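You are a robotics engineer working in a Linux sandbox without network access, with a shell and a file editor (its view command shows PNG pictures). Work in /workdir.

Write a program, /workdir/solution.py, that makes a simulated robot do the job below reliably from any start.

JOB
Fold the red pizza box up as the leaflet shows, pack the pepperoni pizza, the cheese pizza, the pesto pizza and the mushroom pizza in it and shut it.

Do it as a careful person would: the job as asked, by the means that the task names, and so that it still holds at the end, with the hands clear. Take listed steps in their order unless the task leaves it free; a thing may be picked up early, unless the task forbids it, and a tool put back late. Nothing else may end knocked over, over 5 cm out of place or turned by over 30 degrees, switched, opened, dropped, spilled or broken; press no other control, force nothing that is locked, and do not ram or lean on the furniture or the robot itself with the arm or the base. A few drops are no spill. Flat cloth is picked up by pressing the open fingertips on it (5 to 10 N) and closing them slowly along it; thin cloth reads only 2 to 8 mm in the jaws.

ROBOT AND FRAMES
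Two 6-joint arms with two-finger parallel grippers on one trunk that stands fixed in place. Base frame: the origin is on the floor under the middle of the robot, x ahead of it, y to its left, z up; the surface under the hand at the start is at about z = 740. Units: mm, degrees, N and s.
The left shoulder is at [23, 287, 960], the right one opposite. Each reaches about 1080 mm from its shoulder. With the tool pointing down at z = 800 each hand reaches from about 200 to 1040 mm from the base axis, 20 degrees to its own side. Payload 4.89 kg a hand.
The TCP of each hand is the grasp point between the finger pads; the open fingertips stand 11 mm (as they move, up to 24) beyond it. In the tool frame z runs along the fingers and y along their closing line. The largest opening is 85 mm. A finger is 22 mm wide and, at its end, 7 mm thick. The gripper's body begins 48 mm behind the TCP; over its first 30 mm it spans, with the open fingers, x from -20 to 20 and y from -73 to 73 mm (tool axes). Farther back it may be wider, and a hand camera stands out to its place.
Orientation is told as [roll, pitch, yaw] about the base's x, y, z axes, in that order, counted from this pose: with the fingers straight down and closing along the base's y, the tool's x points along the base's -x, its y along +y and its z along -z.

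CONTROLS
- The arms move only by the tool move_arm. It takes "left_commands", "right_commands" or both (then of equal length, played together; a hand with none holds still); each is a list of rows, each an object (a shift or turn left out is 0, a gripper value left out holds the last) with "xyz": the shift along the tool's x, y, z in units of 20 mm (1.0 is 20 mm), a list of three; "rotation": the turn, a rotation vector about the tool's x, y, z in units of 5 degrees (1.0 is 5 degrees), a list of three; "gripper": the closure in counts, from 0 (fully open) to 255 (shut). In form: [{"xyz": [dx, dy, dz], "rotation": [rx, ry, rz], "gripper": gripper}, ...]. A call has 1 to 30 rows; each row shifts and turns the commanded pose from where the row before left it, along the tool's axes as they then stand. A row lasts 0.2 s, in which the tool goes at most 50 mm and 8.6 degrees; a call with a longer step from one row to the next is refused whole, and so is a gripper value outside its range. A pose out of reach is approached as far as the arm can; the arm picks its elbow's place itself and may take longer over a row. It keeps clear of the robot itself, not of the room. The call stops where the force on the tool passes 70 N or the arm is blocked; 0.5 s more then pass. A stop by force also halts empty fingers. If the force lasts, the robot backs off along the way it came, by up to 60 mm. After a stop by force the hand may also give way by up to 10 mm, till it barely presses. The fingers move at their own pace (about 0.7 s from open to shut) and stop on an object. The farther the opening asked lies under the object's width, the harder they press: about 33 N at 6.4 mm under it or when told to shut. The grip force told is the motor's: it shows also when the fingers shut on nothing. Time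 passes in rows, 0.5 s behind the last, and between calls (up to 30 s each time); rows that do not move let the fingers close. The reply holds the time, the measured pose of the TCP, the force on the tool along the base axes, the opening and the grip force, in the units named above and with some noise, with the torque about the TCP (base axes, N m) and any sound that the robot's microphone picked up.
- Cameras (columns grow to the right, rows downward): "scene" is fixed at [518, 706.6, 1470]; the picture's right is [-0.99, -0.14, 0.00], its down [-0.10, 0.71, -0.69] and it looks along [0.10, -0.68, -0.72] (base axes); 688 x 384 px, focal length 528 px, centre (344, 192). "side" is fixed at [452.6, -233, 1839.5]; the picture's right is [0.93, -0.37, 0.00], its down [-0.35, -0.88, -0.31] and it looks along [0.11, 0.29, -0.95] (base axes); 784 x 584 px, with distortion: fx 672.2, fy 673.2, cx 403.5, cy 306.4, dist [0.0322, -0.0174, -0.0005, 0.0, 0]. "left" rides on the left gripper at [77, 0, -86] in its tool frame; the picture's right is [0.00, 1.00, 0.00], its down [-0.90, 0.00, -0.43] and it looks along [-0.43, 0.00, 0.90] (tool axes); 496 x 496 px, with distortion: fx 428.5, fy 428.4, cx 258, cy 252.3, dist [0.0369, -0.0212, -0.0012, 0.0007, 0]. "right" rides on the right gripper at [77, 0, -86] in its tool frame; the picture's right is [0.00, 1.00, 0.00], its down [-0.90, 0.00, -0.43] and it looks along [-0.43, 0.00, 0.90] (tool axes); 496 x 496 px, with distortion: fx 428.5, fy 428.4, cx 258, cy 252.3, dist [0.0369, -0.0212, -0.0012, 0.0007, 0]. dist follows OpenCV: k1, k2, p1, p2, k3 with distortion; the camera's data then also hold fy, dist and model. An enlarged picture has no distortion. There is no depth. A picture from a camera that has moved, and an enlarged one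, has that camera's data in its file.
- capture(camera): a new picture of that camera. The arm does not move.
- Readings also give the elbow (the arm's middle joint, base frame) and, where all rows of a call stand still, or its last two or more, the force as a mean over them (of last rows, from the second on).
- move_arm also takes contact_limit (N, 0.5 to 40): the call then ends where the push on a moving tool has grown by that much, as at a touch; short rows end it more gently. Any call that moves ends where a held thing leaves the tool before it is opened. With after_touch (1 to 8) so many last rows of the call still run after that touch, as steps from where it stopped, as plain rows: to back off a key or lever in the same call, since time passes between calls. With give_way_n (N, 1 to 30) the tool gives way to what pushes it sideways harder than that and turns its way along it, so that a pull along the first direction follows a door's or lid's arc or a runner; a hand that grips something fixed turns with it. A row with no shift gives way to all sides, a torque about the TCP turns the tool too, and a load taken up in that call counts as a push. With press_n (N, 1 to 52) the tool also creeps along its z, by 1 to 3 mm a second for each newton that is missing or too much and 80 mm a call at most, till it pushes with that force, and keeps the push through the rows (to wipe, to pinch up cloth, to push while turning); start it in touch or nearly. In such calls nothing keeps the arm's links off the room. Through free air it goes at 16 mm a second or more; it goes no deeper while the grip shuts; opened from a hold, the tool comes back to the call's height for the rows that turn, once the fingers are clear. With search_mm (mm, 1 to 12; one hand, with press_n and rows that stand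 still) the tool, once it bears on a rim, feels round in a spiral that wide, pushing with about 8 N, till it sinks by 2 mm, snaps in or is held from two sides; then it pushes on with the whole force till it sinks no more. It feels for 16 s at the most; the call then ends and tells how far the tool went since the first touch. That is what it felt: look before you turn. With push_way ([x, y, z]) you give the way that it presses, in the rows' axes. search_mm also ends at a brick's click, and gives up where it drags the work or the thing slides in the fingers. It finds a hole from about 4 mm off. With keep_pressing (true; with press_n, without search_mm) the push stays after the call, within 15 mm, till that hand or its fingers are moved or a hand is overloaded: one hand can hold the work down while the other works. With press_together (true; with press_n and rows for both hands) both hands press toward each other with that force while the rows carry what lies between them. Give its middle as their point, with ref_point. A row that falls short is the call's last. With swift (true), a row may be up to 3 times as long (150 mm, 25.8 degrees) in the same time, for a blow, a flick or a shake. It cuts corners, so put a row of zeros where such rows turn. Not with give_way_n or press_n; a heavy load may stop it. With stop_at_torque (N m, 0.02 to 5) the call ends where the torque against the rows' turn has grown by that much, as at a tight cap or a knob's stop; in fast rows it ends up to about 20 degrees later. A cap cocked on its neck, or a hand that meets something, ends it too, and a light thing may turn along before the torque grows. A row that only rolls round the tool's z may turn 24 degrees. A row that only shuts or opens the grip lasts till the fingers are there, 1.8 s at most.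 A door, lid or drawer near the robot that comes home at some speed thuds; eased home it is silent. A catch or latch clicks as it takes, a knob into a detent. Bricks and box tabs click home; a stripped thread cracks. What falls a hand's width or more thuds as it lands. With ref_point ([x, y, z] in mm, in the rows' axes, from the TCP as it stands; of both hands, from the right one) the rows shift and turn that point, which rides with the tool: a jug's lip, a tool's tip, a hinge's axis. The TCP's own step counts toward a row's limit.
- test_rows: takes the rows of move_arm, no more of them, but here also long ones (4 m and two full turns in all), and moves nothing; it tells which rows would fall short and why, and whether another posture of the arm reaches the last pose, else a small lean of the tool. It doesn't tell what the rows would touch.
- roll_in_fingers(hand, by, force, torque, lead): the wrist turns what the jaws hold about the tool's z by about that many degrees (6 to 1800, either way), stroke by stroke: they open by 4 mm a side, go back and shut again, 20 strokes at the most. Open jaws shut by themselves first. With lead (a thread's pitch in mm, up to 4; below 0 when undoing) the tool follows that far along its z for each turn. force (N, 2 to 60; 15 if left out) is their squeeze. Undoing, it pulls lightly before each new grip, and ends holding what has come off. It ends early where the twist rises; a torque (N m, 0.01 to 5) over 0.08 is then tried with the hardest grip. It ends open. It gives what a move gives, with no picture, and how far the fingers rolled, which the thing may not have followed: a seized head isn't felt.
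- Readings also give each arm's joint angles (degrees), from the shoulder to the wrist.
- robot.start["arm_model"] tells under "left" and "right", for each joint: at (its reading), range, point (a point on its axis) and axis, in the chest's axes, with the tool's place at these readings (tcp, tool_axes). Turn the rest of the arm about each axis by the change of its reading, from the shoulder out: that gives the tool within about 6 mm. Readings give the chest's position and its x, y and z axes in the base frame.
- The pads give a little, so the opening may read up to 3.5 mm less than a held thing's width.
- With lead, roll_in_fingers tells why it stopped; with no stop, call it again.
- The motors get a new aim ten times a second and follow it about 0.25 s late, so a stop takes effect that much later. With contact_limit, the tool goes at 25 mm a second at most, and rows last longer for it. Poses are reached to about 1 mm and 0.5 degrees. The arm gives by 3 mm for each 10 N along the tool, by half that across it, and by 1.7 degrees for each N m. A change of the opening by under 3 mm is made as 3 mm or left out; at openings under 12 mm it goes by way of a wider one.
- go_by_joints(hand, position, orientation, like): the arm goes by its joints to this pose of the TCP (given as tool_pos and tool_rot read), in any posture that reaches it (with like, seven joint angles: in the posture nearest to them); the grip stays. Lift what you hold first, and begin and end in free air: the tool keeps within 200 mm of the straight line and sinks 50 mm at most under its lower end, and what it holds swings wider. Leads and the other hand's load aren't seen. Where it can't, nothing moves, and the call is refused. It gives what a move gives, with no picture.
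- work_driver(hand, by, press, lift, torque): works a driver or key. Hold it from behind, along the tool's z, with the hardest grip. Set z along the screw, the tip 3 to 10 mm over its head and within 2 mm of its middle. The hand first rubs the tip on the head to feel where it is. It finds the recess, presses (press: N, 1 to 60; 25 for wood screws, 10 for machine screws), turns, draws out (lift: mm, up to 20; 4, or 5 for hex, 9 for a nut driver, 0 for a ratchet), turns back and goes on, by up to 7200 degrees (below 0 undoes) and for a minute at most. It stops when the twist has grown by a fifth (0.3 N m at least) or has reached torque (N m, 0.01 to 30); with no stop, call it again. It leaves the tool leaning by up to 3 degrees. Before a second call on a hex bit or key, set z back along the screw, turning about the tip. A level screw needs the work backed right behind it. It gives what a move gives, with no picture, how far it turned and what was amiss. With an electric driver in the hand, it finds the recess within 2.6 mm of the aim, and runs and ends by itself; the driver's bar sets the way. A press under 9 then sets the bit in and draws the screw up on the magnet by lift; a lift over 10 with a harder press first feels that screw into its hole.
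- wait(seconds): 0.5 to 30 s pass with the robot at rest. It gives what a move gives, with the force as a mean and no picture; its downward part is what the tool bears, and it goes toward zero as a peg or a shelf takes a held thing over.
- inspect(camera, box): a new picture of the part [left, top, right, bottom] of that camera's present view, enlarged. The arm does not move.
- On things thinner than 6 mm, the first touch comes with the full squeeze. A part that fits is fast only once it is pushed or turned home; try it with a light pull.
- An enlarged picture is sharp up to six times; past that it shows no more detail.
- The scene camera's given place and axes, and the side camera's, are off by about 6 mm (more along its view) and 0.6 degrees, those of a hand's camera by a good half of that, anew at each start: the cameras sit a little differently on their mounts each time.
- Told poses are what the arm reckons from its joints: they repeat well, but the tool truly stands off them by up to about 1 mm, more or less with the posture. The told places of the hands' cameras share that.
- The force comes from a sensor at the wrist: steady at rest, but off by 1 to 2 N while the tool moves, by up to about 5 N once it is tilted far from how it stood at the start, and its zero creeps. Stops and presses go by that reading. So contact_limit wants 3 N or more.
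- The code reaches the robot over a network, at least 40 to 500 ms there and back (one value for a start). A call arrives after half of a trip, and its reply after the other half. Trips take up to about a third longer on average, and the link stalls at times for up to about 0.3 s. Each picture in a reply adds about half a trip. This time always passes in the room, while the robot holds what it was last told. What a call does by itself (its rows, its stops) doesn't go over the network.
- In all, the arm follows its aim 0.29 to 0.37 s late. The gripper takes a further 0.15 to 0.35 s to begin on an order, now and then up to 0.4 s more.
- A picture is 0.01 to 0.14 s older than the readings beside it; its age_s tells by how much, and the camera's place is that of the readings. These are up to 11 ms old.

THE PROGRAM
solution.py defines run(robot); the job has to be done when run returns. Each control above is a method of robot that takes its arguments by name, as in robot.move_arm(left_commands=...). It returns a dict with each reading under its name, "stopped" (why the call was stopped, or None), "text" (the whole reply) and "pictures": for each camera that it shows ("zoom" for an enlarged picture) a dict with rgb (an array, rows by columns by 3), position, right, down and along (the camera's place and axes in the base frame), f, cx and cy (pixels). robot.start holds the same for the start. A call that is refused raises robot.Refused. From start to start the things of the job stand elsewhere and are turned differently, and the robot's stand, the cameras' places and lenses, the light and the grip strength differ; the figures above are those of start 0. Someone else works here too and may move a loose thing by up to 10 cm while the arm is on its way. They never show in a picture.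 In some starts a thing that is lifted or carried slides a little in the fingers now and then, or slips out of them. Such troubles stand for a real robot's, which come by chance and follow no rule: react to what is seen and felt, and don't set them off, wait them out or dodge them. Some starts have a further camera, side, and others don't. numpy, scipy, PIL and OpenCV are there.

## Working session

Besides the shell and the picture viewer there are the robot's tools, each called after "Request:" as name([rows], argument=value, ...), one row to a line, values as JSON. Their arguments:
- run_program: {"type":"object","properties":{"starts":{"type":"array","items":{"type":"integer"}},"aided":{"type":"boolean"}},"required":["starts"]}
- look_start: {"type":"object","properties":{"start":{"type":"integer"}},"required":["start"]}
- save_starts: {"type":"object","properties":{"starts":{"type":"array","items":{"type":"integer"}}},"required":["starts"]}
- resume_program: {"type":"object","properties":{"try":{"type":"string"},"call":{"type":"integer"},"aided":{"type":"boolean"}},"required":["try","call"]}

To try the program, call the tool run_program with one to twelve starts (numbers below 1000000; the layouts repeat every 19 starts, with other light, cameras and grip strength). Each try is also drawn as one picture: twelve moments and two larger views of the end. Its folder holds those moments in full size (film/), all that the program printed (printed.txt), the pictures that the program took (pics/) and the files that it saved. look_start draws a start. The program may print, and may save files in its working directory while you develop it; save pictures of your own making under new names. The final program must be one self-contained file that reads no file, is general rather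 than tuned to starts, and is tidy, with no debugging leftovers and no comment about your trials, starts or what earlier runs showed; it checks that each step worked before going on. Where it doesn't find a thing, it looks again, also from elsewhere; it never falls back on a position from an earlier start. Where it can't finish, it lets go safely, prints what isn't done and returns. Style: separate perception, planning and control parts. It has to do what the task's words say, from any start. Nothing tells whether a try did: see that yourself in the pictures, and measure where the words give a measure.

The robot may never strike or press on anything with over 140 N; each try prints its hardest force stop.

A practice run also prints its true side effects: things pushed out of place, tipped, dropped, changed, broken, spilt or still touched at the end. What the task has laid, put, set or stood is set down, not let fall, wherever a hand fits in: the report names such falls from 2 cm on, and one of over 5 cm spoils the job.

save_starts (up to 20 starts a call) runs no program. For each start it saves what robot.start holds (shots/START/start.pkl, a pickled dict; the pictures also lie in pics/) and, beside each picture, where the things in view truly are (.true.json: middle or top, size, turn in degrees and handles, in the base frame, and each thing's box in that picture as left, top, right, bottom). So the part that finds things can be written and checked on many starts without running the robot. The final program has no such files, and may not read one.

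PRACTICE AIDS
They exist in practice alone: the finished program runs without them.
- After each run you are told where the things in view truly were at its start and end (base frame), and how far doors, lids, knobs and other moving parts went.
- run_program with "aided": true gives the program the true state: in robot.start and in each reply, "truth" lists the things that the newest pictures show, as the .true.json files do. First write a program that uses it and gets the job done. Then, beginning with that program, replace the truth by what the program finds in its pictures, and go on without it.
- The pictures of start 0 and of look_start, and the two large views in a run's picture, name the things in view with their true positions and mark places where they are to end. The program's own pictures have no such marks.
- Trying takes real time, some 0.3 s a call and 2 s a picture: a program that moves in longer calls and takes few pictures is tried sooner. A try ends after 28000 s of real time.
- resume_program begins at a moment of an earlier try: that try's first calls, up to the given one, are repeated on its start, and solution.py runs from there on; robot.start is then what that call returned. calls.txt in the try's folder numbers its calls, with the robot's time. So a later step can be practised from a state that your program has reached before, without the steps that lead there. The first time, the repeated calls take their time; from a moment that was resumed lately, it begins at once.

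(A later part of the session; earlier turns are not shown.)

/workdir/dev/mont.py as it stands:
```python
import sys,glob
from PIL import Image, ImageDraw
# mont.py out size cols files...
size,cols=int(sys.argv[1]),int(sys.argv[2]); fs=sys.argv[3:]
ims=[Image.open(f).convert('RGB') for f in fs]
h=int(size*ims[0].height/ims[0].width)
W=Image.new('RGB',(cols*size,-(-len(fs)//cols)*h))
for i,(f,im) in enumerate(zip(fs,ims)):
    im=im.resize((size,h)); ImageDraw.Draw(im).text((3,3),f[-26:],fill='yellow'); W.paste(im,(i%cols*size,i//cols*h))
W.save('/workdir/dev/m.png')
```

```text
truly, parts that move: red pizza box right side turns from 90 (shut) to 0 (open) degrees: 0 at the start, 0 to 145 on the way, 89.3 at the end; red pizza box front wall turns from 90 (shut) to 0 (open) degrees: -0 at the start, -0 to 90.7 on the way, 89.3 at the end; red pizza box right front ear turns from 90 (shut) to 0 (open) degrees: -0 at the start, -25.2 to 150.7 on the way, 89.5 at the end; red pizza box wall top turns from 90 (shut) to 0 (open) degrees: -0 at the start, -0 to 98.1 on the way, 90.9 at the end; red pizza box inner wall turns from 90 (shut) to 0 (open) degrees: 0 at the start, 0 to 109.5 on the way, 88.1 at the end; red pizza box left side turns from 90 (shut) to 0 (open) degrees: 0 at the start, 0 to 145.9 on the way, 89.3 at the end; red pizza box back wall turns from 90 (shut) to 0 (open) degrees: -0 at the start, -0 to 90.7 on the way, 87 at the end; red pizza box left front ear turns from 90 (shut) to 0 (open) degrees: -0 at the start, -27.7 to 151.5 on the way, 89.5 at the end
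The box is folded, packed and shut.

start 231: the program ran to its end; ended at 1070 s after 377 calls; force stops 0; side effects: none; picture: runs/075_start231/film.png
truly, at the start (base frame, mm): red pizza box middle [708.0, 80.0, 741.0], turned -15.0 degrees; pepperoni pizza middle [803.0, -313.0, 753.0], turned 124.0 degrees; red pizza box inside top [709.0, 81.0, 743.0], turned -15.0 degrees; cheese pizza middle [755.0, -239.0, 753.0], turned 164.0 degrees; pesto pizza middle [730.0, -361.0, 753.0], turned -156.0 degrees; mushroom pizza middle [681.0, -288.0, 753.0], turned -116.0 degrees; red pizza box left side middle [609.0, 106.0, 741.0], turned to 0.0 degrees (shut 90.0, open 0.0); pizza project tray middle [742.0, -300.0, 748.0], turned 124.0 degrees; red pizza box left back ear middle [637.0, 209.0, 741.0], turned to 0.0 degrees (shut 90.0, open 0.0); red pizza box left front ear middle [582.0, 1.0, 741.0], turned to -0.0 degrees (shut 90.0, open 0.0); red pizza box back wall middle [736.0, 183.0, 741.0], turned to -0.0 degrees (shut 90.0, open 0.0); red pizza box front wall middle [681.0, -24.0, 741.0], turned to -0.0 degrees (shut 90.0, open 0.0); red pizza box wall top middle [674.0, -47.0, 741.0], turned to -0.0 degrees (shut 90.0, open 0.0); red pizza box left lid wing middle [673.0, 308.0, 741.0], turned to 0.0 degrees (shut 90.0, open 0.0); red pizza box inner wall middle [668.0, -70.0, 741.0], turned to 0.0 degrees (shut 90.0, open 0.0); red pizza box lid middle [762.0, 282.0, 741.0], turned to 0.0 degrees (shut 90.0, open 0.0)
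truly, at the end (base frame, mm): red pizza box middle [596.0, 34.0, 741.0], turned -3.0 degrees; pepperoni pizza middle [629.0, 65.0, 751.0], turned 144.0 degrees; red pizza box inside top [596.0, 36.0, 743.0], turned -3.0 degrees; cheese pizza middle [566.0, 69.0, 751.0], turned 164.0 degrees; pesto pizza middle [625.0, 2.0, 751.0], turned -116.0 degrees; mushroom pizza middle [563.0, 5.0, 751.0], turned -106.0 degrees; red pizza box left lid wing middle [520.0, 43.0, 765.0], turned to 90.3 degrees (shut 90.0, open 0.0); red pizza box left side middle [514.0, 39.0, 762.0], turned to 89.3 degrees (shut 90.0, open 0.0); red pizza box lid middle [597.0, 41.0, 781.0], turned to 94.3 degrees (shut 90.0, open 0.0); red pizza box left back ear middle [543.0, 121.0, 762.0], turned to 89.3 degrees (shut 90.0, open 0.0); red pizza box left front ear middle [535.0, -46.0, 762.0], turned to 89.5 degrees (shut 90.0, open 0.0); red pizza box wall top middle [591.0, -49.0, 783.0], turned to 90.2 degrees (shut 90.0, open 0.0); red pizza box back wall middle [601.0, 122.0, 762.0], turned to 87.0 degrees (shut 90.0, open 0.0); red pizza box lid flap middle [592.0, -41.0, 762.0], turned to 85.1 degrees (shut 90.0, open 0.0); red pizza box inner wall middle [591.0, -45.0, 762.0], turned to 88.8 degrees (shut 90.0, open 0.0); red pizza box front wall middle [591.0, -52.0, 762.0], turned to 89.3 degrees (shut 90.0, open 0.0)
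truly, parts that move: red pizza box left side turns from 90 (shut) to 0 (open) degrees: 0 at the start, 0 to 146.5 on the way, 89.3 at the end; red pizza box left back ear turns from 90 (shut) to 0 (open) degrees: 0 at the start, -27.9 to 163.5 on the way, 89.3 at the end; red pizza box left front ear turns from 90 (shut) to 0 (open) degrees: -0 at the start, -28 to 152.8 on the way, 89.5 at the end; red pizza box back wall turns from 90 (shut) to 0 (open) degrees: -0 at the start, -0 to 90.7 on the way, 87 at the end; red pizza box front wall turns from 90 (shut) to 0 (open) degrees: -0 at the start, -0 to 90.7 on the way, 89.3 at the end; red pizza box wall top turns from 90 (shut) to 0 (open) degrees: -0 at the start, -0 to 97.9 on the way, 90.2 at the end; red pizza box left lid wing turns from 90 (shut) to 0 (open) degrees: 0 at the start, -0.1 to 157.5 on the way, 90.3 at the end; red pizza box inner wall turns from 90 (shut) to 0 (open) degrees: 0 at the start, 0 to 109.9 on the way, 88.8 at the end
The box is folded, packed and shut.

start 232: the program ran to its end; ended at 1145 s after 404 calls; force stops 0; side effects: none; picture: runs/075_start232/film.png
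truly, at the start (base frame, mm): red pizza box middle [659.0, 80.0, 741.0], turned -84.0 degrees; pepperoni pizza middle [767.0, -308.0, 753.0], turned 42.0 degrees; red pizza box inside top [661.0, 80.0, 743.0], turned -84.0 degrees; cheese pizza middle [833.0, -250.0, 753.0], turned 82.0 degrees; pesto pizza middle [709.0, -243.0, 753.0], turned 122.0 degrees; mushroom pizza middle [774.0, -184.0, 753.0], turned 162.0 degrees; red pizza box left front ear middle [541.0, 170.0, 741.0], turned to -0.0 degrees (shut 90.0, open 0.0); red pizza box front wall middle [552.0, 69.0, 741.0], turned to -0.0 degrees (shut 90.0, open 0.0); red pizza box wall top middle [529.0, 67.0, 741.0], turned to 0.0 degrees (shut 90.0, open 0.0); red pizza box inner wall middle [505.0, 64.0, 741.0], turned to 0.0 degrees (shut 90.0, open 0.0); red pizza box left side middle [649.0, 181.0, 741.0], turned to 0.0 degrees (shut 90.0, open 0.0); pizza project tray middle [771.0, -246.0, 748.0], turned 42.0 degrees; red pizza box right front ear middle [561.0, -33.0, 741.0], turned to -0.0 degrees (shut 90.0, open 0.0); red pizza box right side middle [669.0, -22.0, 741.0], turned to 0.0 degrees (shut 90.0, open 0.0); red pizza box left back ear middle [755.0, 191.0, 741.0], turned to 0.0 degrees (shut 90.0, open 0.0); red pizza box back wall middle [766.0, 90.0, 741.0], turned to -0.0 degrees (shut 90.0, open 0.0)
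truly, at the end (base frame, mm): red pizza box middle [592.0, 39.0, 741.0], turned -1.0 degrees; pepperoni pizza middle [624.0, 73.0, 751.0], turned 62.0 degrees; red pizza box inside top [592.0, 41.0, 743.0], turned -1.0 degrees; cheese pizza middle [562.0, 75.0, 751.0], turned 108.0 degrees; pesto pizza middle [622.0, 8.0, 751.0], turned 123.0 degrees; mushroom pizza middle [560.0, 9.0, 751.0], turned -145.0 degrees; red pizza box left lid wing middle [516.0, 45.0, 764.0], turned to 91.2 degrees (shut 90.0, open 0.0); red pizza box left side middle [510.0, 40.0, 762.0], turned to 89.4 degrees (shut 90.0, open 0.0); red pizza box lid middle [592.0, 46.0, 780.0], turned to 94.7 degrees (shut 90.0, open 0.0); red pizza box left back ear middle [535.0, 123.0, 762.0], turned to 89.3 degrees (shut 90.0, open 0.0); red pizza box left front ear middle [535.0, -44.0, 762.0], turned to 89.5 degrees (shut 90.0, open 0.0); red pizza box wall top middle [591.0, -45.0, 782.0], turned to 91.3 degrees (shut 90.0, open 0.0); red pizza box lid flap middle [591.0, -36.0, 761.0], turned to 84.7 degrees (shut 90.0, open 0.0); red pizza box inner wall middle [591.0, -41.0, 762.0], turned to 87.7 degrees (shut 90.0, open 0.0); red pizza box back wall middle [594.0, 126.0, 762.0], turned to 87.0 degrees (shut 90.0, open 0.0); red pizza box front wall middle [591.0, -48.0, 762.0], turned to 89.3 degrees (shut 90.0, open 0.0)
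truly, parts that move: red pizza box left front ear turns from 90 (shut) to 0 (open) degrees: -0 at the start, -27.9 to 153.4 on the way, 89.5 at the end; red pizza box front wall turns from 90 (shut) to 0 (open) degrees: -0 at the start, -0 to 90.7 on the way, 89.3 at the end; red pizza box wall top turns from 90 (shut) to 0 (open) degrees: 0 at the start, -0.9 to 98 on the way, 91.3 at the end; red pizza box inner wall turns from 90 (shut) to 0 (open) degrees: 0 at the start, -0.8 to 109.2 on the way, 87.7 at the end; red pizza box left side turns from 90 (shut) to 0 (open) degrees: 0 at the start, 0 to 146.3 on the way, 89.4 at the end; red pizza box right front ear turns from 90 (shut) to 0 (open) degrees: -0 at the start, -23.8 to 150.7 on the way, 89.5 at the end; red pizza box right side turns from 90 (shut) to 0 (open) degrees: 0 at the start, 0 to 144.4 on the way, 89.4 at the end; red pizza box left back ear turns from 90 (shut) to 0 (open) degrees: 0 at the start, -27.9 to 158.2 on the way, 89.3 at the end
The box is folded, packed and shut.

start 233: the program ran to its end; ended at 1076 s after 390 calls; force stops 1, the hardest at 70 N; side effects: none; picture: runs/075_start233/film.png
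truly, at the start (base frame, mm): red pizza box middle [417.0, 113.0, 741.0], turned -33.0 degrees; pepperoni pizza middle [382.0, -188.0, 753.0], turned -86.0 degrees; red pizza box inside top [418.0, 114.0, 743.0], turned -33.0 degrees; cheese pizza middle [388.0, -276.0, 753.0], turned -46.0 degrees; pesto pizza middle [470.0, -183.0, 753.0], turned -6.0 degrees; mushroom pizza middle [476.0, -271.0, 753.0], turned 34.0 degrees; red pizza box right back ear middle [560.0, 146.0, 741.0], turned to 0.0 degrees (shut 90.0, open 0.0); red pizza box right side middle [502.0, 57.0, 741.0], turned to 0.0 degrees (shut 90.0, open 0.0); red pizza box back wall middle [476.0, 202.0, 741.0], turned to -0.0 degrees (shut 90.0, open 0.0); red pizza box right lid wing middle [610.0, 239.0, 741.0], turned to 0.0 degrees (shut 90.0, open 0.0); red pizza box lid middle [531.0, 288.0, 741.0], turned to 0.0 degrees (shut 90.0, open 0.0); red pizza box left back ear middle [390.0, 258.0, 741.0], turned to 0.0 degrees (shut 90.0, open 0.0); red pizza box right front ear middle [443.0, -34.0, 741.0], turned to -0.0 degrees (shut 90.0, open 0.0); pizza project tray middle [429.0, -229.0, 748.0], turned -86.0 degrees; red pizza box left side middle [331.0, 169.0, 741.0], turned to 0.0 degrees (shut 90.0, open 0.0); red pizza box front wall middle [358.0, 23.0, 741.0], turned to -0.0 degrees (shut 90.0, open 0.0)
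truly, at the end (base frame, mm): red pizza box middle [580.0, 96.0, 741.0], turned -1.0 degrees; pepperoni pizza middle [612.0, 127.0, 751.0], turned -87.0 degrees; red pizza box inside top [580.0, 97.0, 743.0], turned -1.0 degrees; cheese pizza middle [551.0, 128.0, 751.0], turned -46.0 degrees; pesto pizza middle [610.0, 64.0, 751.0], turned -6.0 degrees; mushroom pizza middle [548.0, 65.0, 751.0], turned 34.0 degrees; red pizza box left lid wing middle [503.0, 102.0, 765.0], turned to 87.5 degrees (shut 90.0, open 0.0); red pizza box left side middle [498.0, 98.0, 762.0], turned to 89.3 degrees (shut 90.0, open 0.0); red pizza box lid middle [580.0, 103.0, 781.0], turned to 94.2 degrees (shut 90.0, open 0.0); red pizza box left back ear middle [524.0, 180.0, 762.0], turned to 89.3 degrees (shut 90.0, open 0.0); red pizza box left front ear middle [522.0, 14.0, 762.0], turned to 89.5 degrees (shut 90.0, open 0.0); red pizza box wall top middle [578.0, 12.0, 783.0], turned to 90.4 degrees (shut 90.0, open 0.0); red pizza box lid flap middle [578.0, 20.0, 763.0], turned to 85.2 degrees (shut 90.0, open 0.0); red pizza box inner wall middle [578.0, 16.0, 762.0], turned to 88.6 degrees (shut 90.0, open 0.0); red pizza box back wall middle [582.0, 183.0, 762.0], turned to 87.0 degrees (shut 90.0, open 0.0); red pizza box front wall middle [578.0, 9.0, 762.0], turned to 89.3 degrees (shut 90.0, open 0.0)
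truly, parts that move: red pizza box right back ear turns from 90 (shut) to 0 (open) degrees: 0 at the start, -22.3 to 150.6 on the way, 89.3 at the end; red pizza box right side turns from 90 (shut) to 0 (open) degrees: 0 at the start, 0 to 143.9 on the way, 89.3 at the end; red pizza box back wall turns from 90 (shut) to 0 (open) degrees: -0 at the start, -0 to 90.6 on the way, 87 at the end; red pizza box right lid wing turns from 90 (shut) to 0 (open) degrees: 0 at the start, 0 to 171.8 on the way, 101.9 at the end; red pizza box lid turns from 90 (shut) to 0 (open) degrees: 0 at the start, -4 to 94.2 on the way, 94.2 at the end; red pizza box left back ear turns from 90 (shut) to 0 (open) degrees: 0 at the start, -37.1 to 150.7 on the way, 89.3 at the end; red pizza box right front ear turns from 90 (shut) to 0 (open) degrees: -0 at the start, -22.3 to 149.3 on the way, 89.5 at the end; red pizza box left side turns from 90 (shut) to 0 (open) degrees: 0 at the start, 0 to 148.5 on the way, 89.3 at the end
The box is folded, packed and shut.

start 234: the program ran to its end; ended at 1143 s after 395 calls; force stops 0; side effects: none; picture: runs/075_start234/film.png
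truly, at the start (base frame, mm): red pizza box middle [708.0, 99.0, 741.0], turned 46.0 degrees; pepperoni pizza middle [784.0, -296.0, 753.0], turned 158.0 degrees; red pizza box inside top [707.0, 100.0, 743.0], turned 46.0 degrees; cheese pizza middle [702.0, -264.0, 753.0], turned -162.0 degrees; pesto pizza middle [752.0, -378.0, 753.0], turned -121.0 degrees; mushroom pizza middle [670.0, -346.0, 753.0], turned -82.0 degrees; red pizza box left back ear middle [560.0, 101.0, 741.0], turned to 0.0 degrees (shut 90.0, open 0.0); red pizza box left side middle [637.0, 26.0, 741.0], turned to 0.0 degrees (shut 90.0, open 0.0); red pizza box back wall middle [631.0, 174.0, 741.0], turned to -0.0 degrees (shut 90.0, open 0.0); red pizza box left lid wing middle [491.0, 181.0, 741.0], turned to 0.0 degrees (shut 90.0, open 0.0); red pizza box left front ear middle [715.0, -50.0, 741.0], turned to -0.0 degrees (shut 90.0, open 0.0); red pizza box lid middle [558.0, 245.0, 741.0], turned to 0.0 degrees (shut 90.0, open 0.0); red pizza box front wall middle [785.0, 24.0, 741.0], turned to -0.0 degrees (shut 90.0, open 0.0); red pizza box wall top middle [802.0, 8.0, 741.0], turned to -0.0 degrees (shut 90.0, open 0.0); red pizza box right back ear middle [703.0, 247.0, 741.0], turned to 0.0 degrees (shut 90.0, open 0.0); red pizza box right side middle [779.0, 172.0, 741.0], turned to 0.0 degrees (shut 90.0, open 0.0)
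truly, at the end (base frame, mm): red pizza box middle [591.0, 33.0, 741.0], turned 0.0 degrees; pepperoni pizza middle [622.0, 65.0, 751.0], turned -171.0 degrees; red pizza box inside top [591.0, 34.0, 743.0], turned 0.0 degrees; cheese pizza middle [559.0, 65.0, 751.0], turned -161.0 degrees; pesto pizza middle [620.0, 0.0, 751.0], turned -111.0 degrees; mushroom pizza middle [558.0, 1.0, 751.0], turned -81.0 degrees; red pizza box left lid wing middle [516.0, 38.0, 765.0], turned to 98.1 degrees (shut 90.0, open 0.0); red pizza box left side middle [509.0, 33.0, 762.0], turned to 89.3 degrees (shut 90.0, open 0.0); red pizza box lid middle [591.0, 40.0, 781.0], turned to 94.3 degrees (shut 90.0, open 0.0); red pizza box left back ear middle [533.0, 116.0, 762.0], turned to 89.3 degrees (shut 90.0, open 0.0); red pizza box left front ear middle [534.0, -51.0, 762.0], turned to 89.5 degrees (shut 90.0, open 0.0); red pizza box wall top middle [590.0, -51.0, 783.0], turned to 90.0 degrees (shut 90.0, open 0.0); red pizza box back wall middle [591.0, 120.0, 762.0], turned to 87.0 degrees (shut 90.0, open 0.0); red pizza box lid flap middle [591.0, -43.0, 763.0], turned to 85.2 degrees (shut 90.0, open 0.0); red pizza box inner wall middle [590.0, -47.0, 762.0], turned to 89.1 degrees (shut 90.0, open 0.0); red pizza box front wall middle [590.0, -54.0, 762.0], turned to 89.3 degrees (shut 90.0, open 0.0)
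truly, parts that move: red pizza box left back ear turns from 90 (shut) to 0 (open) degrees: 0 at the start, -29.8 to 150.9 on the way, 89.3 at the end; red pizza box left side turns from 90 (shut) to 0 (open) degrees: 0 at the start, 0 to 146.9 on the way, 89.3 at the end; red pizza box back wall turns from 90 (shut) to 0 (open) degrees: -0 at the start, -0 to 90.6 on the way, 87 at the end; red pizza box left lid wing turns from 90 (shut) to 0 (open) degrees: 0 at the start, -0.4 to 167.8 on the way, 98.1 at the end; red pizza box left front ear turns from 90 (shut) to 0 (open) degrees: -0 at the start, -29.8 to 153 on the way, 89.5 at the end; red pizza box lid turns from 90 (shut) to 0 (open) degrees: 0 at the start, -4.1 to 94.3 on the way, 94.3 at the end; red pizza box front wall turns from 90 (shut) to 0 (open) degrees: -0 at the start, -0 to 90.8 on the way, 89.3 at the end; red pizza box wall top turns from 90 (shut) to 0 (open) degrees: -0 at the start, -0.2 to 98.3 on the way, 90 at the end
The box is folded, packed and shut.

start 235: the program ran to its end; ended at 1099 s after 399 calls; force stops 1, the hardest at 70 N; side effects: none; picture: runs/075_start235/film.png
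truly, at the start (base frame, mm): red pizza box middle [419.0, 130.0, 741.0], turned -28.0 degrees; pepperoni pizza middle [498.0, -228.0, 753.0], turned -2.0 degrees; red pizza box inside top [420.0, 131.0, 743.0], turned -28.0 degrees; cheese pizza middle [586.0, -231.0, 753.0], turned 38.0 degrees; pesto pizza middle [501.0, -140.0, 753.0], turned 78.0 degrees; mushroom pizza middle [589.0, -143.0, 753.0], turned 118.0 degrees; red pizza box right side middle [509.0, 82.0, 741.0], turned to 0.0 degrees (shut 90.0, open 0.0); red pizza box right back ear middle [559.0, 176.0, 741.0], turned to 0.0 degrees (shut 90.0, open 0.0); red pizza box right front ear middle [458.0, -14.0, 741.0], turned to -0.0 degrees (shut 90.0, open 0.0); pizza project tray middle [543.0, -185.0, 748.0], turned -2.0 degrees; red pizza box back wall middle [470.0, 224.0, 741.0], turned to -0.0 degrees (shut 90.0, open 0.0); red pizza box right lid wing middle [601.0, 273.0, 741.0], turned to 0.0 degrees (shut 90.0, open 0.0); red pizza box front wall middle [369.0, 35.0, 741.0], turned to -0.0 degrees (shut 90.0, open 0.0); red pizza box wall top middle [357.0, 14.0, 741.0], turned to -0.0 degrees (shut 90.0, open 0.0); red pizza box lid middle [518.0, 314.0, 741.0], turned to 0.0 degrees (shut 90.0, open 0.0); red pizza box inner wall middle [346.0, -7.0, 741.0], turned to 0.0 degrees (shut 90.0, open 0.0)
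truly, at the end (base frame, mm): red pizza box middle [592.0, 136.0, 741.0], turned -2.0 degrees; pepperoni pizza middle [625.0, 166.0, 751.0], turned 8.0 degrees; red pizza box inside top [592.0, 137.0, 743.0], turned -2.0 degrees; cheese pizza middle [563.0, 169.0, 751.0], turned 68.0 degrees; pesto pizza middle [623.0, 103.0, 751.0], turned 78.0 degrees; mushroom pizza middle [559.0, 105.0, 751.0], turned 138.0 degrees; red pizza box left lid wing middle [515.0, 143.0, 766.0], turned to 87.4 degrees (shut 90.0, open 0.0); red pizza box left side middle [510.0, 139.0, 762.0], turned to 89.1 degrees (shut 90.0, open 0.0); red pizza box lid middle [592.0, 143.0, 782.0], turned to 93.4 degrees (shut 90.0, open 0.0); red pizza box left back ear middle [537.0, 222.0, 762.0], turned to 89.3 degrees (shut 90.0, open 0.0); red pizza box wall top middle [589.0, 52.0, 783.0], turned to 89.9 degrees (shut 90.0, open 0.0); red pizza box left front ear middle [533.0, 55.0, 762.0], turned to 89.5 degrees (shut 90.0, open 0.0); red pizza box lid flap middle [589.0, 61.0, 765.0], turned to 85.9 degrees (shut 90.0, open 0.0); red pizza box inner wall middle [589.0, 56.0, 762.0], turned to 89.1 degrees (shut 90.0, open 0.0); red pizza box back wall middle [596.0, 223.0, 762.0], turned to 86.9 degrees (shut 90.0, open 0.0); red pizza box front wall middle [589.0, 49.0, 762.0], turned to 89.3 degrees (shut 90.0, open 0.0)
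truly, parts that move: red pizza box right side turns from 90 (shut) to 0 (open) degrees: 0 at the start, 0 to 144.8 on the way, 89.1 at the end; red pizza box right back ear turns from 90 (shut) to 0 (open) degrees: 0 at the start, -24.6 to 151 on the way, 89.3 at the end; red pizza box right front ear turns from 90 (shut) to 0 (open) degrees: -0 at the start, -24.6 to 149.3 on the way, 89.5 at the end; red pizza box back wall turns from 90 (shut) to 0 (open) degrees: -0 at the start, -0 to 90.6 on the way, 86.9 at the end; red pizza box right lid wing turns from 90 (shut) to 0 (open) degrees: 0 at the start, -0.3 to 153 on the way, 87.2 at the end; red pizza box front wall turns from 90 (shut) to 0 (open) degrees: -0 at the start, -0 to 90.7 on the way, 89.3 at the end; red pizza box wall top turns from 90 (shut) to 0 (open) degrees: -0 at the start, -0 to 97.8 on the way, 89.9 at the end; red pizza box lid turns from 90 (shut) to 0 (open) degrees: 0 at the start, -3 to 93.4 on the way, 93.4 at the end
The box is folded, packed and shut.

start 236: the program ran to its end; ended at 1128 s after 415 calls; force stops 0; side effects: none; picture: runs/075_start236/film.png
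truly, at the start (base frame, mm): red pizza box middle [462.0, -62.0, 741.0], turned -90.0 degrees; pepperoni pizza middle [421.0, -425.0, 753.0], turned -59.0 degrees; red pizza box inside top [464.0, -62.0, 743.0], turned -90.0 degrees; cheese pizza middle [466.0, -500.0, 753.0], turned -19.0 degrees; pesto pizza middle [496.0, -379.0, 753.0], turned 21.0 degrees; mushroom pizza middle [542.0, -454.0, 753.0], turned 61.0 degrees; red pizza box right side middle [462.0, -165.0, 741.0], turned to 0.0 degrees (shut 90.0, open 0.0); red pizza box back wall middle [569.0, -63.0, 741.0], turned to -0.0 degrees (shut 90.0, open 0.0); red pizza box front wall middle [355.0, -62.0, 741.0], turned to -0.0 degrees (shut 90.0, open 0.0); red pizza box left side middle [463.0, 40.0, 741.0], turned to 0.0 degrees (shut 90.0, open 0.0); red pizza box right back ear middle [568.0, -165.0, 741.0], turned to 0.0 degrees (shut 90.0, open 0.0); red pizza box wall top middle [331.0, -62.0, 741.0], turned to -0.0 degrees (shut 90.0, open 0.0); red pizza box right front ear middle [353.0, -164.0, 741.0], turned to -0.0 degrees (shut 90.0, open 0.0); red pizza box left back ear middle [569.0, 39.0, 741.0], turned to 0.0 degrees (shut 90.0, open 0.0); red pizza box inner wall middle [308.0, -62.0, 741.0], turned to -0.0 degrees (shut 90.0, open 0.0); red pizza box left front ear middle [354.0, 40.0, 741.0], turned to -0.0 degrees (shut 90.0, open 0.0)
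truly, at the end (base frame, mm): red pizza box middle [591.0, 35.0, 741.0], turned -3.0 degrees; pepperoni pizza middle [624.0, 66.0, 751.0], turned -69.0 degrees; red pizza box inside top [592.0, 37.0, 743.0], turned -3.0 degrees; cheese pizza middle [563.0, 70.0, 751.0], turned -19.0 degrees; pesto pizza middle [621.0, 2.0, 751.0], turned 11.0 degrees; mushroom pizza middle [559.0, 5.0, 751.0], turned 61.0 degrees; red pizza box left lid wing middle [515.0, 45.0, 765.0], turned to 89.0 degrees (shut 90.0, open 0.0); red pizza box left side middle [510.0, 40.0, 762.0], turned to 89.4 degrees (shut 90.0, open 0.0); red pizza box lid middle [592.0, 43.0, 780.0], turned to 94.5 degrees (shut 90.0, open 0.0); red pizza box left back ear middle [538.0, 122.0, 762.0], turned to 89.3 degrees (shut 90.0, open 0.0); red pizza box left front ear middle [531.0, -45.0, 762.0], turned to 89.5 degrees (shut 90.0, open 0.0); red pizza box wall top middle [587.0, -48.0, 783.0], turned to 90.2 degrees (shut 90.0, open 0.0); red pizza box lid flap middle [587.0, -40.0, 762.0], turned to 84.9 degrees (shut 90.0, open 0.0); red pizza box inner wall middle [587.0, -44.0, 762.0], turned to 88.9 degrees (shut 90.0, open 0.0); red pizza box back wall middle [596.0, 123.0, 762.0], turned to 87.0 degrees (shut 90.0, open 0.0); red pizza box front wall middle [587.0, -51.0, 762.0], turned to 89.3 degrees (shut 90.0, open 0.0)
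truly, parts that move: red pizza box right side turns from 90 (shut) to 0 (open) degrees: 0 at the start, 0 to 144.3 on the way, 89.4 at the end; red pizza box back wall turns from 90 (shut) to 0 (open) degrees: -0 at the start, -0 to 90.6 on the way, 87 at the end; red pizza box front wall turns from 90 (shut) to 0 (open) degrees: -0 at the start, -0 to 90.7 on the way, 89.3 at the end; red pizza box left side turns from 90 (shut) to 0 (open) degrees: 0 at the start, 0 to 146.4 on the way, 89.4 at the end; red pizza box right back ear turns from 90 (shut) to 0 (open) degrees: 0 at the start, -23.3 to 149.4 on the way, 89.3 at the end; red pizza box wall top turns from 90 (shut) to 0 (open) degrees: -0 at the start, -0 to 98 on the way, 90.2 at the end; red pizza box right front ear turns from 90 (shut) to 0 (open) degrees: -0 at the start, -23.3 to 150 on the way, 89.5 at the end; red pizza box left back ear turns from 90 (shut) to 0 (open) degrees: 0 at the start, -27.9 to 156.1 on the way, 89.3 at the end
The box is folded, packed and shut.

start 237: the program ran to its end; ended at 1156 s after 427 calls; force stops 0; side effects: none; picture: runs/075_start237/film.png
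truly, at the start (base frame, mm): red pizza box middle [433.0, 140.0, 741.0], turned -92.0 degrees; pepperoni pizza middle [539.0, -317.0, 753.0], turned 83.0 degrees; red pizza box inside top [435.0, 140.0, 743.0], turned -92.0 degrees; cheese pizza middle [550.0, -229.0, 753.0], turned 123.0 degrees; pesto pizza middle [452.0, -306.0, 753.0], turned 163.0 degrees; mushroom pizza middle [463.0, -218.0, 753.0], turned -157.0 degrees; red pizza box lid middle [642.0, 133.0, 741.0], turned to 0.0 degrees (shut 90.0, open 0.0); red pizza box left lid wing middle [648.0, 225.0, 741.0], turned to 0.0 degrees (shut 90.0, open 0.0); red pizza box back wall middle [540.0, 136.0, 741.0], turned to -0.0 degrees (shut 90.0, open 0.0); red pizza box right lid wing middle [641.0, 40.0, 741.0], turned to 0.0 degrees (shut 90.0, open 0.0); red pizza box left back ear middle [543.0, 238.0, 741.0], turned to 0.0 degrees (shut 90.0, open 0.0); red pizza box lid flap middle [739.0, 129.0, 741.0], turned to 0.0 degrees (shut 90.0, open 0.0); pizza project tray middle [501.0, -268.0, 748.0], turned 83.0 degrees; red pizza box right back ear middle [536.0, 34.0, 741.0], turned to 0.0 degrees (shut 90.0, open 0.0); red pizza box left side middle [436.0, 242.0, 741.0], turned to 0.0 degrees (shut 90.0, open 0.0); red pizza box right side middle [429.0, 38.0, 741.0], turned to 0.0 degrees (shut 90.0, open 0.0)
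truly, at the end (base frame, mm): red pizza box middle [585.0, 48.0, 741.0], turned -2.0 degrees; pepperoni pizza middle [616.0, 80.0, 751.0], turned 83.0 degrees; red pizza box inside top [585.0, 50.0, 743.0], turned -2.0 degrees; cheese pizza middle [555.0, 83.0, 751.0], turned 153.0 degrees; pesto pizza middle [614.0, 17.0, 751.0], turned 162.0 degrees; mushroom pizza middle [553.0, 20.0, 751.0], turned -147.0 degrees; red pizza box left lid wing middle [511.0, 55.0, 765.0], turned to 97.3 degrees (shut 90.0, open 0.0); red pizza box left side middle [504.0, 51.0, 762.0], turned to 89.3 degrees (shut 90.0, open 0.0); red pizza box lid middle [586.0, 55.0, 781.0], turned to 94.1 degrees (shut 90.0, open 0.0); red pizza box left back ear middle [530.0, 134.0, 762.0], turned to 89.3 degrees (shut 90.0, open 0.0); red pizza box left front ear middle [526.0, -33.0, 762.0], turned to 89.5 degrees (shut 90.0, open 0.0); red pizza box wall top middle [582.0, -35.0, 782.0], turned to 90.9 degrees (shut 90.0, open 0.0); red pizza box lid flap middle [583.0, -27.0, 763.0], turned to 85.3 degrees (shut 90.0, open 0.0); red pizza box inner wall middle [583.0, -32.0, 762.0], turned to 88.2 degrees (shut 90.0, open 0.0); red pizza box back wall middle [588.0, 136.0, 762.0], turned to 87.0 degrees (shut 90.0, open 0.0); red pizza box front wall middle [582.0, -39.0, 762.0], turned to 89.3 degrees (shut 90.0, open 0.0)
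truly, parts that move: red pizza box lid turns from 90 (shut) to 0 (open) degrees: 0 at the start, -4.4 to 94.1 on the way, 94.1 at the end; red pizza box left lid wing turns from 90 (shut) to 0 (open) degrees: 0 at the start, -0.1 to 163.8 on the way, 97.3 at the end; red pizza box back wall turns from 90 (shut) to 0 (open) degrees: -0 at the start, -0 to 90.7 on the way, 87 at the end; red pizza box right lid wing turns from 90 (shut) to 0 (open) degrees: 0 at the start, -0.1 to 165.2 on the way, 95.7 at the end; red pizza box left back ear turns from 90 (shut) to 0 (open) degrees: 0 at the start, -24.7 to 156 on the way, 89.3 at the end; red pizza box lid flap turns from 90 (shut) to 0 (open) degrees: 0 at the start, -1.3 to 104.4 on the way, 85.3 at the end; red pizza box right back ear turns from 90 (shut) to 0 (open) degrees: 0 at the start, -27.3 to 147.3 on the way, 89.3 at the end; red pizza box left side turns from 90 (shut) to 0 (open) degrees: 0 at the start, 0 to 144.8 on the way, 89.3 at the end
The box is folded, packed and shut.

start 238: the program ran to its end; ended at 1117 s after 383 calls; force stops 0; side effects: none; picture: runs/075_start238/film.png
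truly, at the start (base frame, mm): red pizza box middle [591.0, 55.0, 741.0], turned -1.0 degrees; pepperoni pizza middle [610.0, -235.0, 753.0], turned -55.0 degrees; red pizza box inside top [591.0, 57.0, 743.0], turned -1.0 degrees; cheese pizza middle [661.0, -306.0, 753.0], turned -15.0 degrees; pesto pizza middle [681.0, -184.0, 753.0], turned 25.0 degrees; mushroom pizza middle [732.0, -255.0, 753.0], turned 65.0 degrees; red pizza box back wall middle [593.0, 162.0, 741.0], turned to -0.0 degrees (shut 90.0, open 0.0); red pizza box left back ear middle [491.0, 163.0, 741.0], turned to 0.0 degrees (shut 90.0, open 0.0); red pizza box left side middle [489.0, 56.0, 741.0], turned to 0.0 degrees (shut 90.0, open 0.0); red pizza box left lid wing middle [501.0, 268.0, 741.0], turned to 0.0 degrees (shut 90.0, open 0.0); red pizza box lid middle [594.0, 264.0, 741.0], turned to 0.0 degrees (shut 90.0, open 0.0); red pizza box right back ear middle [695.0, 161.0, 741.0], turned to 0.0 degrees (shut 90.0, open 0.0); pizza project tray middle [671.0, -245.0, 748.0], turned -55.0 degrees; red pizza box right side middle [694.0, 54.0, 741.0], turned to 0.0 degrees (shut 90.0, open 0.0); red pizza box right lid wing middle [687.0, 266.0, 741.0], turned to 0.0 degrees (shut 90.0, open 0.0); red pizza box front wall middle [590.0, -52.0, 741.0], turned to -0.0 degrees (shut 90.0, open 0.0)
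truly, at the end (base frame, mm): red pizza box middle [569.0, 79.0, 741.0], turned -1.0 degrees; pepperoni pizza middle [599.0, 111.0, 751.0], turned -55.0 degrees; red pizza box inside top [569.0, 81.0, 743.0], turned -1.0 degrees; cheese pizza middle [538.0, 112.0, 751.0], turned -35.0 degrees; pesto pizza middle [598.0, 48.0, 751.0], turned 25.0 degrees; mushroom pizza middle [537.0, 49.0, 751.0], turned 95.0 degrees; red pizza box left lid wing middle [492.0, 86.0, 765.0], turned to 90.5 degrees (shut 90.0, open 0.0); red pizza box left side middle [487.0, 81.0, 762.0], turned to 89.3 degrees (shut 90.0, open 0.0); red pizza box lid middle [569.0, 86.0, 781.0], turned to 94.2 degrees (shut 90.0, open 0.0); red pizza box left back ear middle [512.0, 164.0, 762.0], turned to 89.3 degrees (shut 90.0, open 0.0); red pizza box wall top middle [566.0, -5.0, 783.0], turned to 90.6 degrees (shut 90.0, open 0.0); red pizza box left front ear middle [510.0, -3.0, 762.0], turned to 89.5 degrees (shut 90.0, open 0.0); red pizza box lid flap middle [567.0, 4.0, 763.0], turned to 85.2 degrees (shut 90.0, open 0.0); red pizza box inner wall middle [567.0, -1.0, 762.0], turned to 88.4 degrees (shut 90.0, open 0.0); red pizza box back wall middle [571.0, 167.0, 762.0], turned to 87.0 degrees (shut 90.0, open 0.0); red pizza box front wall middle [566.0, -8.0, 762.0], turned to 89.3 degrees (shut 90.0, open 0.0)
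truly, parts that move: red pizza box back wall turns from 90 (shut) to 0 (open) degrees: -0 at the start, -0 to 90.7 on the way, 87 at the end; red pizza box left back ear turns from 90 (shut) to 0 (open) degrees: 0 at the start, -27.9 to 155.4 on the way, 89.3 at the end; red pizza box left side turns from 90 (shut) to 0 (open) degrees: 0 at the start, 0 to 146.4 on the way, 89.3 at the end; red pizza box left lid wing turns from 90 (shut) to 0 (open) degrees: 0 at the start, -0.1 to 152.2 on the way, 90.5 at the end; red pizza box lid turns from 90 (shut) to 0 (open) degrees: 0 at the start, -3.2 to 94.2 on the way, 94.2 at the end; red pizza box right back ear turns from 90 (shut) to 0 (open) degrees: 0 at the start, -26.4 to 150.3 on the way, 89.3 at the end; red pizza box right side turns from 90 (shut) to 0 (open) degrees: 0 at the start, 0 to 145.4 on the way, 89.3 at the end; red pizza box right lid wing turns from 90 (shut) to 0 (open) degrees: 0 at the start, 0 to 158.3 on the way, 93.7 at the end
The box is folded, packed and shut.

start 239: the program ran to its end; ended at 1225 s after 458 calls; force stops 0; side effects: none; picture: runs/075_start239/film.png
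truly, at the start (base frame, mm): red pizza box middle [436.0, 72.0, 741.0], turned -39.0 degrees; pepperoni pizza middle [543.0, -338.0, 753.0], turned 34.0 degrees; red pizza box inside top [437.0, 74.0, 743.0], turned -39.0 degrees; cheese pizza middle [616.0, -288.0, 753.0], turned 74.0 degrees; pesto pizza middle [494.0, -265.0, 753.0], turned 114.0 degrees; mushroom pizza middle [567.0, -216.0, 753.0], turned 154.0 degrees; pizza project tray middle [555.0, -277.0, 748.0], turned 34.0 degrees; red pizza box right back ear middle [582.0, 91.0, 741.0], turned to 0.0 degrees (shut 90.0, open 0.0); red pizza box right side middle [515.0, 8.0, 741.0], turned to 0.0 degrees (shut 90.0, open 0.0); red pizza box back wall middle [503.0, 156.0, 741.0], turned to -0.0 degrees (shut 90.0, open 0.0); red pizza box right lid wing middle [641.0, 179.0, 741.0], turned to 0.0 degrees (shut 90.0, open 0.0); red pizza box lid middle [567.0, 235.0, 741.0], turned to 0.0 degrees (shut 90.0, open 0.0); red pizza box right front ear middle [447.0, -76.0, 741.0], turned to -0.0 degrees (shut 90.0, open 0.0); red pizza box left back ear middle [424.0, 219.0, 741.0], turned to 0.0 degrees (shut 90.0, open 0.0); red pizza box front wall middle [368.0, -11.0, 741.0], turned to -0.0 degrees (shut 90.0, open 0.0); red pizza box left side middle [356.0, 137.0, 741.0], turned to 0.0 degrees (shut 90.0, open 0.0)
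truly, at the end (base frame, mm): red pizza box middle [594.0, 68.0, 741.0], turned -3.0 degrees; pepperoni pizza middle [625.0, 99.0, 751.0], turned 64.0 degrees; red pizza box inside top [594.0, 70.0, 743.0], turned -3.0 degrees; cheese pizza middle [565.0, 103.0, 751.0], turned 114.0 degrees; pesto pizza middle [622.0, 35.0, 751.0], turned 114.0 degrees; mushroom pizza middle [560.0, 40.0, 751.0], turned 141.0 degrees; red pizza box left lid wing middle [517.0, 77.0, 765.0], turned to 88.6 degrees (shut 90.0, open 0.0); red pizza box left side middle [512.0, 73.0, 762.0], turned to 89.4 degrees (shut 90.0, open 0.0); red pizza box lid middle [594.0, 76.0, 781.0], turned to 94.4 degrees (shut 90.0, open 0.0); red pizza box left back ear middle [540.0, 155.0, 762.0], turned to 89.3 degrees (shut 90.0, open 0.0); red pizza box left front ear middle [533.0, -12.0, 762.0], turned to 89.5 degrees (shut 90.0, open 0.0); red pizza box wall top middle [589.0, -15.0, 783.0], turned to 90.6 degrees (shut 90.0, open 0.0); red pizza box back wall middle [599.0, 156.0, 762.0], turned to 87.0 degrees (shut 90.0, open 0.0); red pizza box lid flap middle [590.0, -7.0, 762.0], turned to 85.1 degrees (shut 90.0, open 0.0); red pizza box inner wall middle [590.0, -11.0, 762.0], turned to 88.4 degrees (shut 90.0, open 0.0); red pizza box front wall middle [589.0, -18.0, 762.0], turned to 89.3 degrees (shut 90.0, open 0.0)
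truly, parts that move: red pizza box right back ear turns from 90 (shut) to 0 (open) degrees: 0 at the start, -23.2 to 151.1 on the way, 89.3 at the end; red pizza box right side turns from 90 (shut) to 0 (open) degrees: 0 at the start, 0 to 144.3 on the way, 89.4 at the end; red pizza box back wall turns from 90 (shut) to 0 (open) degrees: -0 at the start, -0 to 90.6 on the way, 87 at the end; red pizza box right lid wing turns from 90 (shut) to 0 (open) degrees: 0 at the start, 0 to 157.6 on the way, 88.1 at the end; red pizza box lid turns from 90 (shut) to 0 (open) degrees: 0 at the start, -3.6 to 94.5 on the way, 94.4 at the end; red pizza box right front ear turns from 90 (shut) to 0 (open) degrees: -0 at the start, -23.3 to 147.5 on the way, 89.5 at the end; red pizza box left back ear turns from 90 (shut) to 0 (open) degrees: 0 at the start, -27.9 to 152.2 on the way, 89.3 at the end; red pizza box front wall turns from 90 (shut) to 0 (open) degrees: -0 at the start, -0 to 90.7 on the way, 89.3 at the end
Not done: shutting the lid; the lid does not stay shut.
```

```bash
cd /workdir && for s in 233 235; do echo == $s; ls runs/075_start$s | head; grep -n -iE "stop|force" runs/075_start$s/calls.txt | grep -v "as much" | head -8 | cut -c1-250; done; head -5 runs/075_start233/calls.txt | cut -c1-200; ls runs/075_start239/pics | tail -12; tail -62 runs/075_start239/calls.txt | cut -c1-140
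```

```text
== 233
calls.txt
film
film.png
pics
printed.txt
solution.py
== 235
calls.txt
film
film.png
pics
printed.txt
solution.py
1 2.6 s move_arm
2 2.7 s capture
3 2.9 s capture
4 6.3 s move_arm
5 6.4 s capture
424_right.json
424_right.png
454_right.json
454_right.png
456_right.json
456_right.png
484_right.json
484_right.png
486_right.json
486_right.png
514_right.json
514_right.png
397 1067.6 s move_arm
398 1067.7 s capture
399 1071.5 s move_arm
400 1071.7 s capture
401 1076.7 s move_arm
402 1078.5 s move_arm
403 1080.5 s move_arm
404 1082.1 s move_arm
405 1088.9 s move_arm
406 1093.5 s move_arm
407 1095.3 s move_arm
408 1100.5 s move_arm
409 1103.2 s move_arm
410 1104.8 s move_arm
411 1107.4 s move_arm
412 1109.8 s move_arm
413 1112.8 s move_arm
414 1115.2 s move_arm
415 1116.8 s move_arm
416 1119.0 s move_arm
417 1120.4 s move_arm
418 1121.8 s move_arm
419 1123.4 s move_arm
420 1124.8 s move_arm
421 1128.4 s wait
422 1130.4 s move_arm
423 1132.6 s move_arm
424 1136.6 s move_arm
425 1142.3 s wait
426 1144.5 s move_arm
427 1144.7 s capture
428 1148.2 s move_arm
429 1148.3 s capture
430 1153.4 s move_arm
431 1155.5 s move_arm
432 1157.5 s move_arm
433 1159.1 s move_arm
434 1165.9 s move_arm
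435 1170.5 s move_arm
436 1172.3 s move_arm
437 1177.5 s move_arm
438 1180.1 s move_arm
439 1181.7 s move_arm
440 1183.4 s move_arm
441 1185.8 s move_arm
442 1188.8 s move_arm
443 1191.3 s move_arm
444 1192.8 s move_arm
445 1195.1 s move_arm
446 1196.5 s move_arm
447 1197.9 s move_arm
448 1199.3 s move_arm
449 1200.7 s move_arm
450 1204.4 s wait
451 1206.3 s move_arm
452 1208.5 s move_arm
453 1212.5 s move_arm
454 1218.2 s wait
455 1220.3 s move_arm
456 1220.5 s capture
457 1223.1 s move_arm
458 1225.0 s move_arm
```

View /workdir/runs/075_start239/film.png

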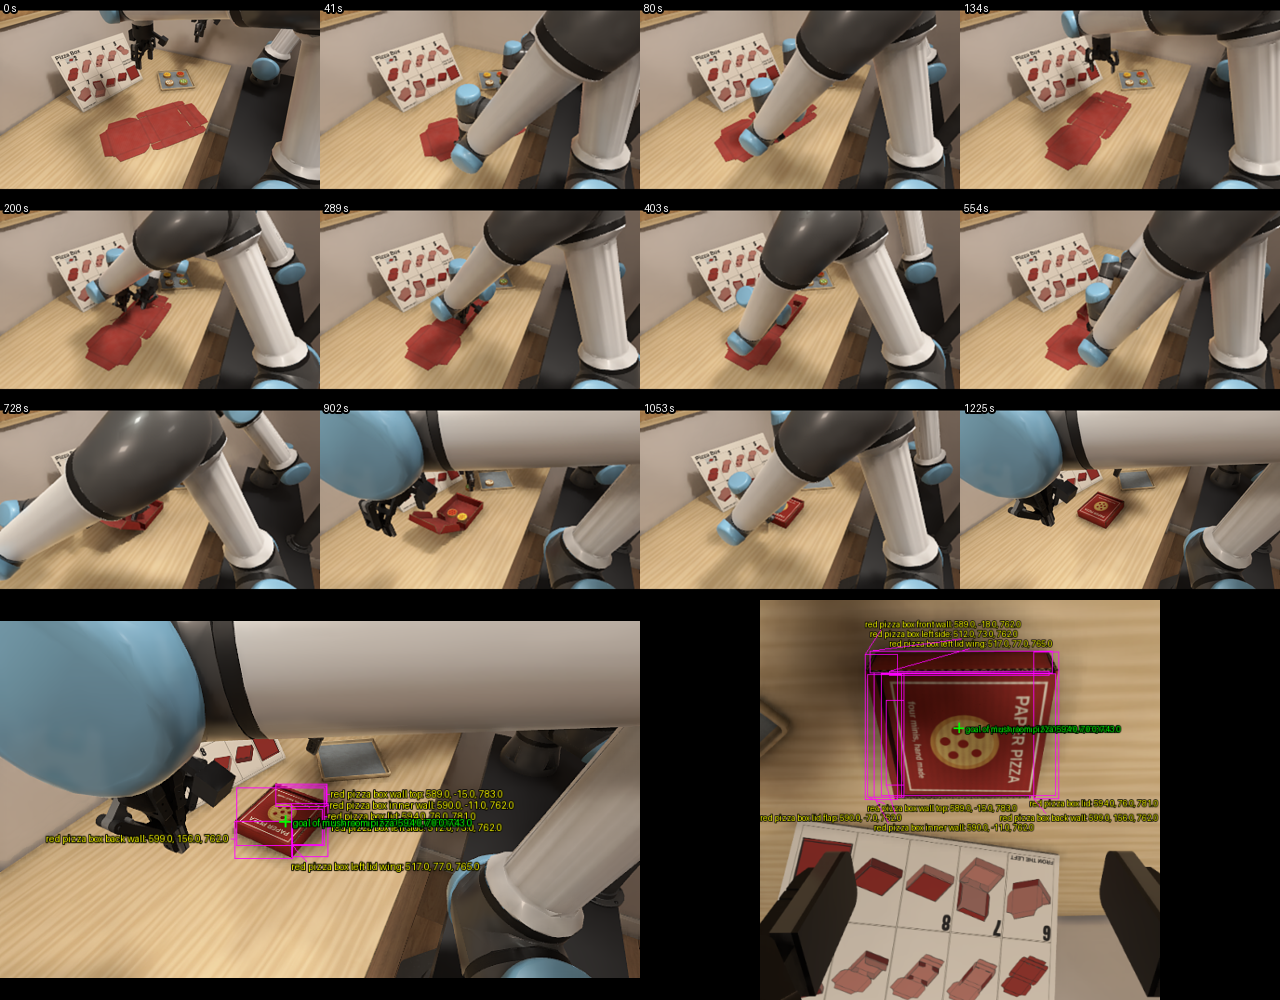

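```bash
cd /workdir && d=runs/075_start239/pics; ls $d/*.png | tail -9; python3 dev/mont.py 400 3 $(ls $d/*.png | tail -6); cat dev/t_stray.py; cat $d/514_right.json | head -30; ls dev
```

```text
runs/075_start239/pics/406_right.png
runs/075_start239/pics/420_right.png
runs/075_start239/pics/422_right.png
runs/075_start239/pics/424_right.png
runs/075_start239/pics/454_right.png
runs/075_start239/pics/456_right.png
runs/075_start239/pics/484_right.png
runs/075_start239/pics/486_right.png
runs/075_start239/pics/514_right.png
import sys,json,glob,time
import numpy as np, cv2
from PIL import Image, ImageDraw
src=open('/workdir/solution.py').read().split('# ---------------- development')[0].replace("    return best[1]\n\n\ndef on_tray","    SC[:]=[best[0]]\n    return best[1]\n\n\ndef on_tray").replace("(0.45, None)","(0.0, None)")
SC=[]; exec(src)
def load(f):
    j=json.load(open(f[:-4]+'.json')); p={k:(np.array(v) if isinstance(v,list) else v) for k,v in j.items()}; p['rgb']=np.array(Image.open(f).convert('RGB')); return p
def go(f):
    p=load(f); v=View(p,np.zeros(6)); d=v.axes@vec(0,-0.158,1); mid=p['position']+d*(761-p['position'][2])/d[2]
    span=130. if p['position'][2]<1100 else 280.
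    found=find_pizzas(v,mid,span); t=time.time(); lie=find_stray(v,mid,span,[l.top for l in found.values()])
    return p,v,found,lie,SC[0],time.time()-t
if __name__=='__main__':
  for f in sys.argv[1:]:
    p,v,found,lie,sc,t=go(f); print(f[5:],list(found),np.round(lie.top),lie.tilt,lie.axis,round(sc,2),round(t,2))
{"position": [364.9, 94.0, 1045.6], "right": [0.057, 0.9983, -0.0038], "down": [0.7021, -0.0374, 0.711], "along": [0.7098, -0.0432, -0.7031], "f": 428.5, "cx": 258.0, "cy": 252.3, "fy": 428.4, "dist": [0.0369, -0.0212, -0.0012, 0.0007, 0], "model": "radial", "age_s": 0.052}collect.py
data.py
e1.py
e10.py
e11.py
e12.py
e13.py
e14.py
e15.py
e16.py
e17.py
e18.py
e19.py
e2.py
e20.py
e21.py
e22.py
e23.py
e24.py
e3.py
e4.py
e5.py
e6.py
e7.py
e8.py
e9.py
ed.py
exp_slide.py
hist.pkl
lib0.py
m.png
m1.py
m2.py
mont.py
outl.py
showgrip.py
solution_067.py
solution_068.py
solution_075.py
src_068
src_075
t_chart.py
t_cost.py
t_crust.py
t_expo.py
t_grip.py
t_hist.py
t_shut.py
t_stray.py
topviews.py
wrap.py
x_drop.py
```

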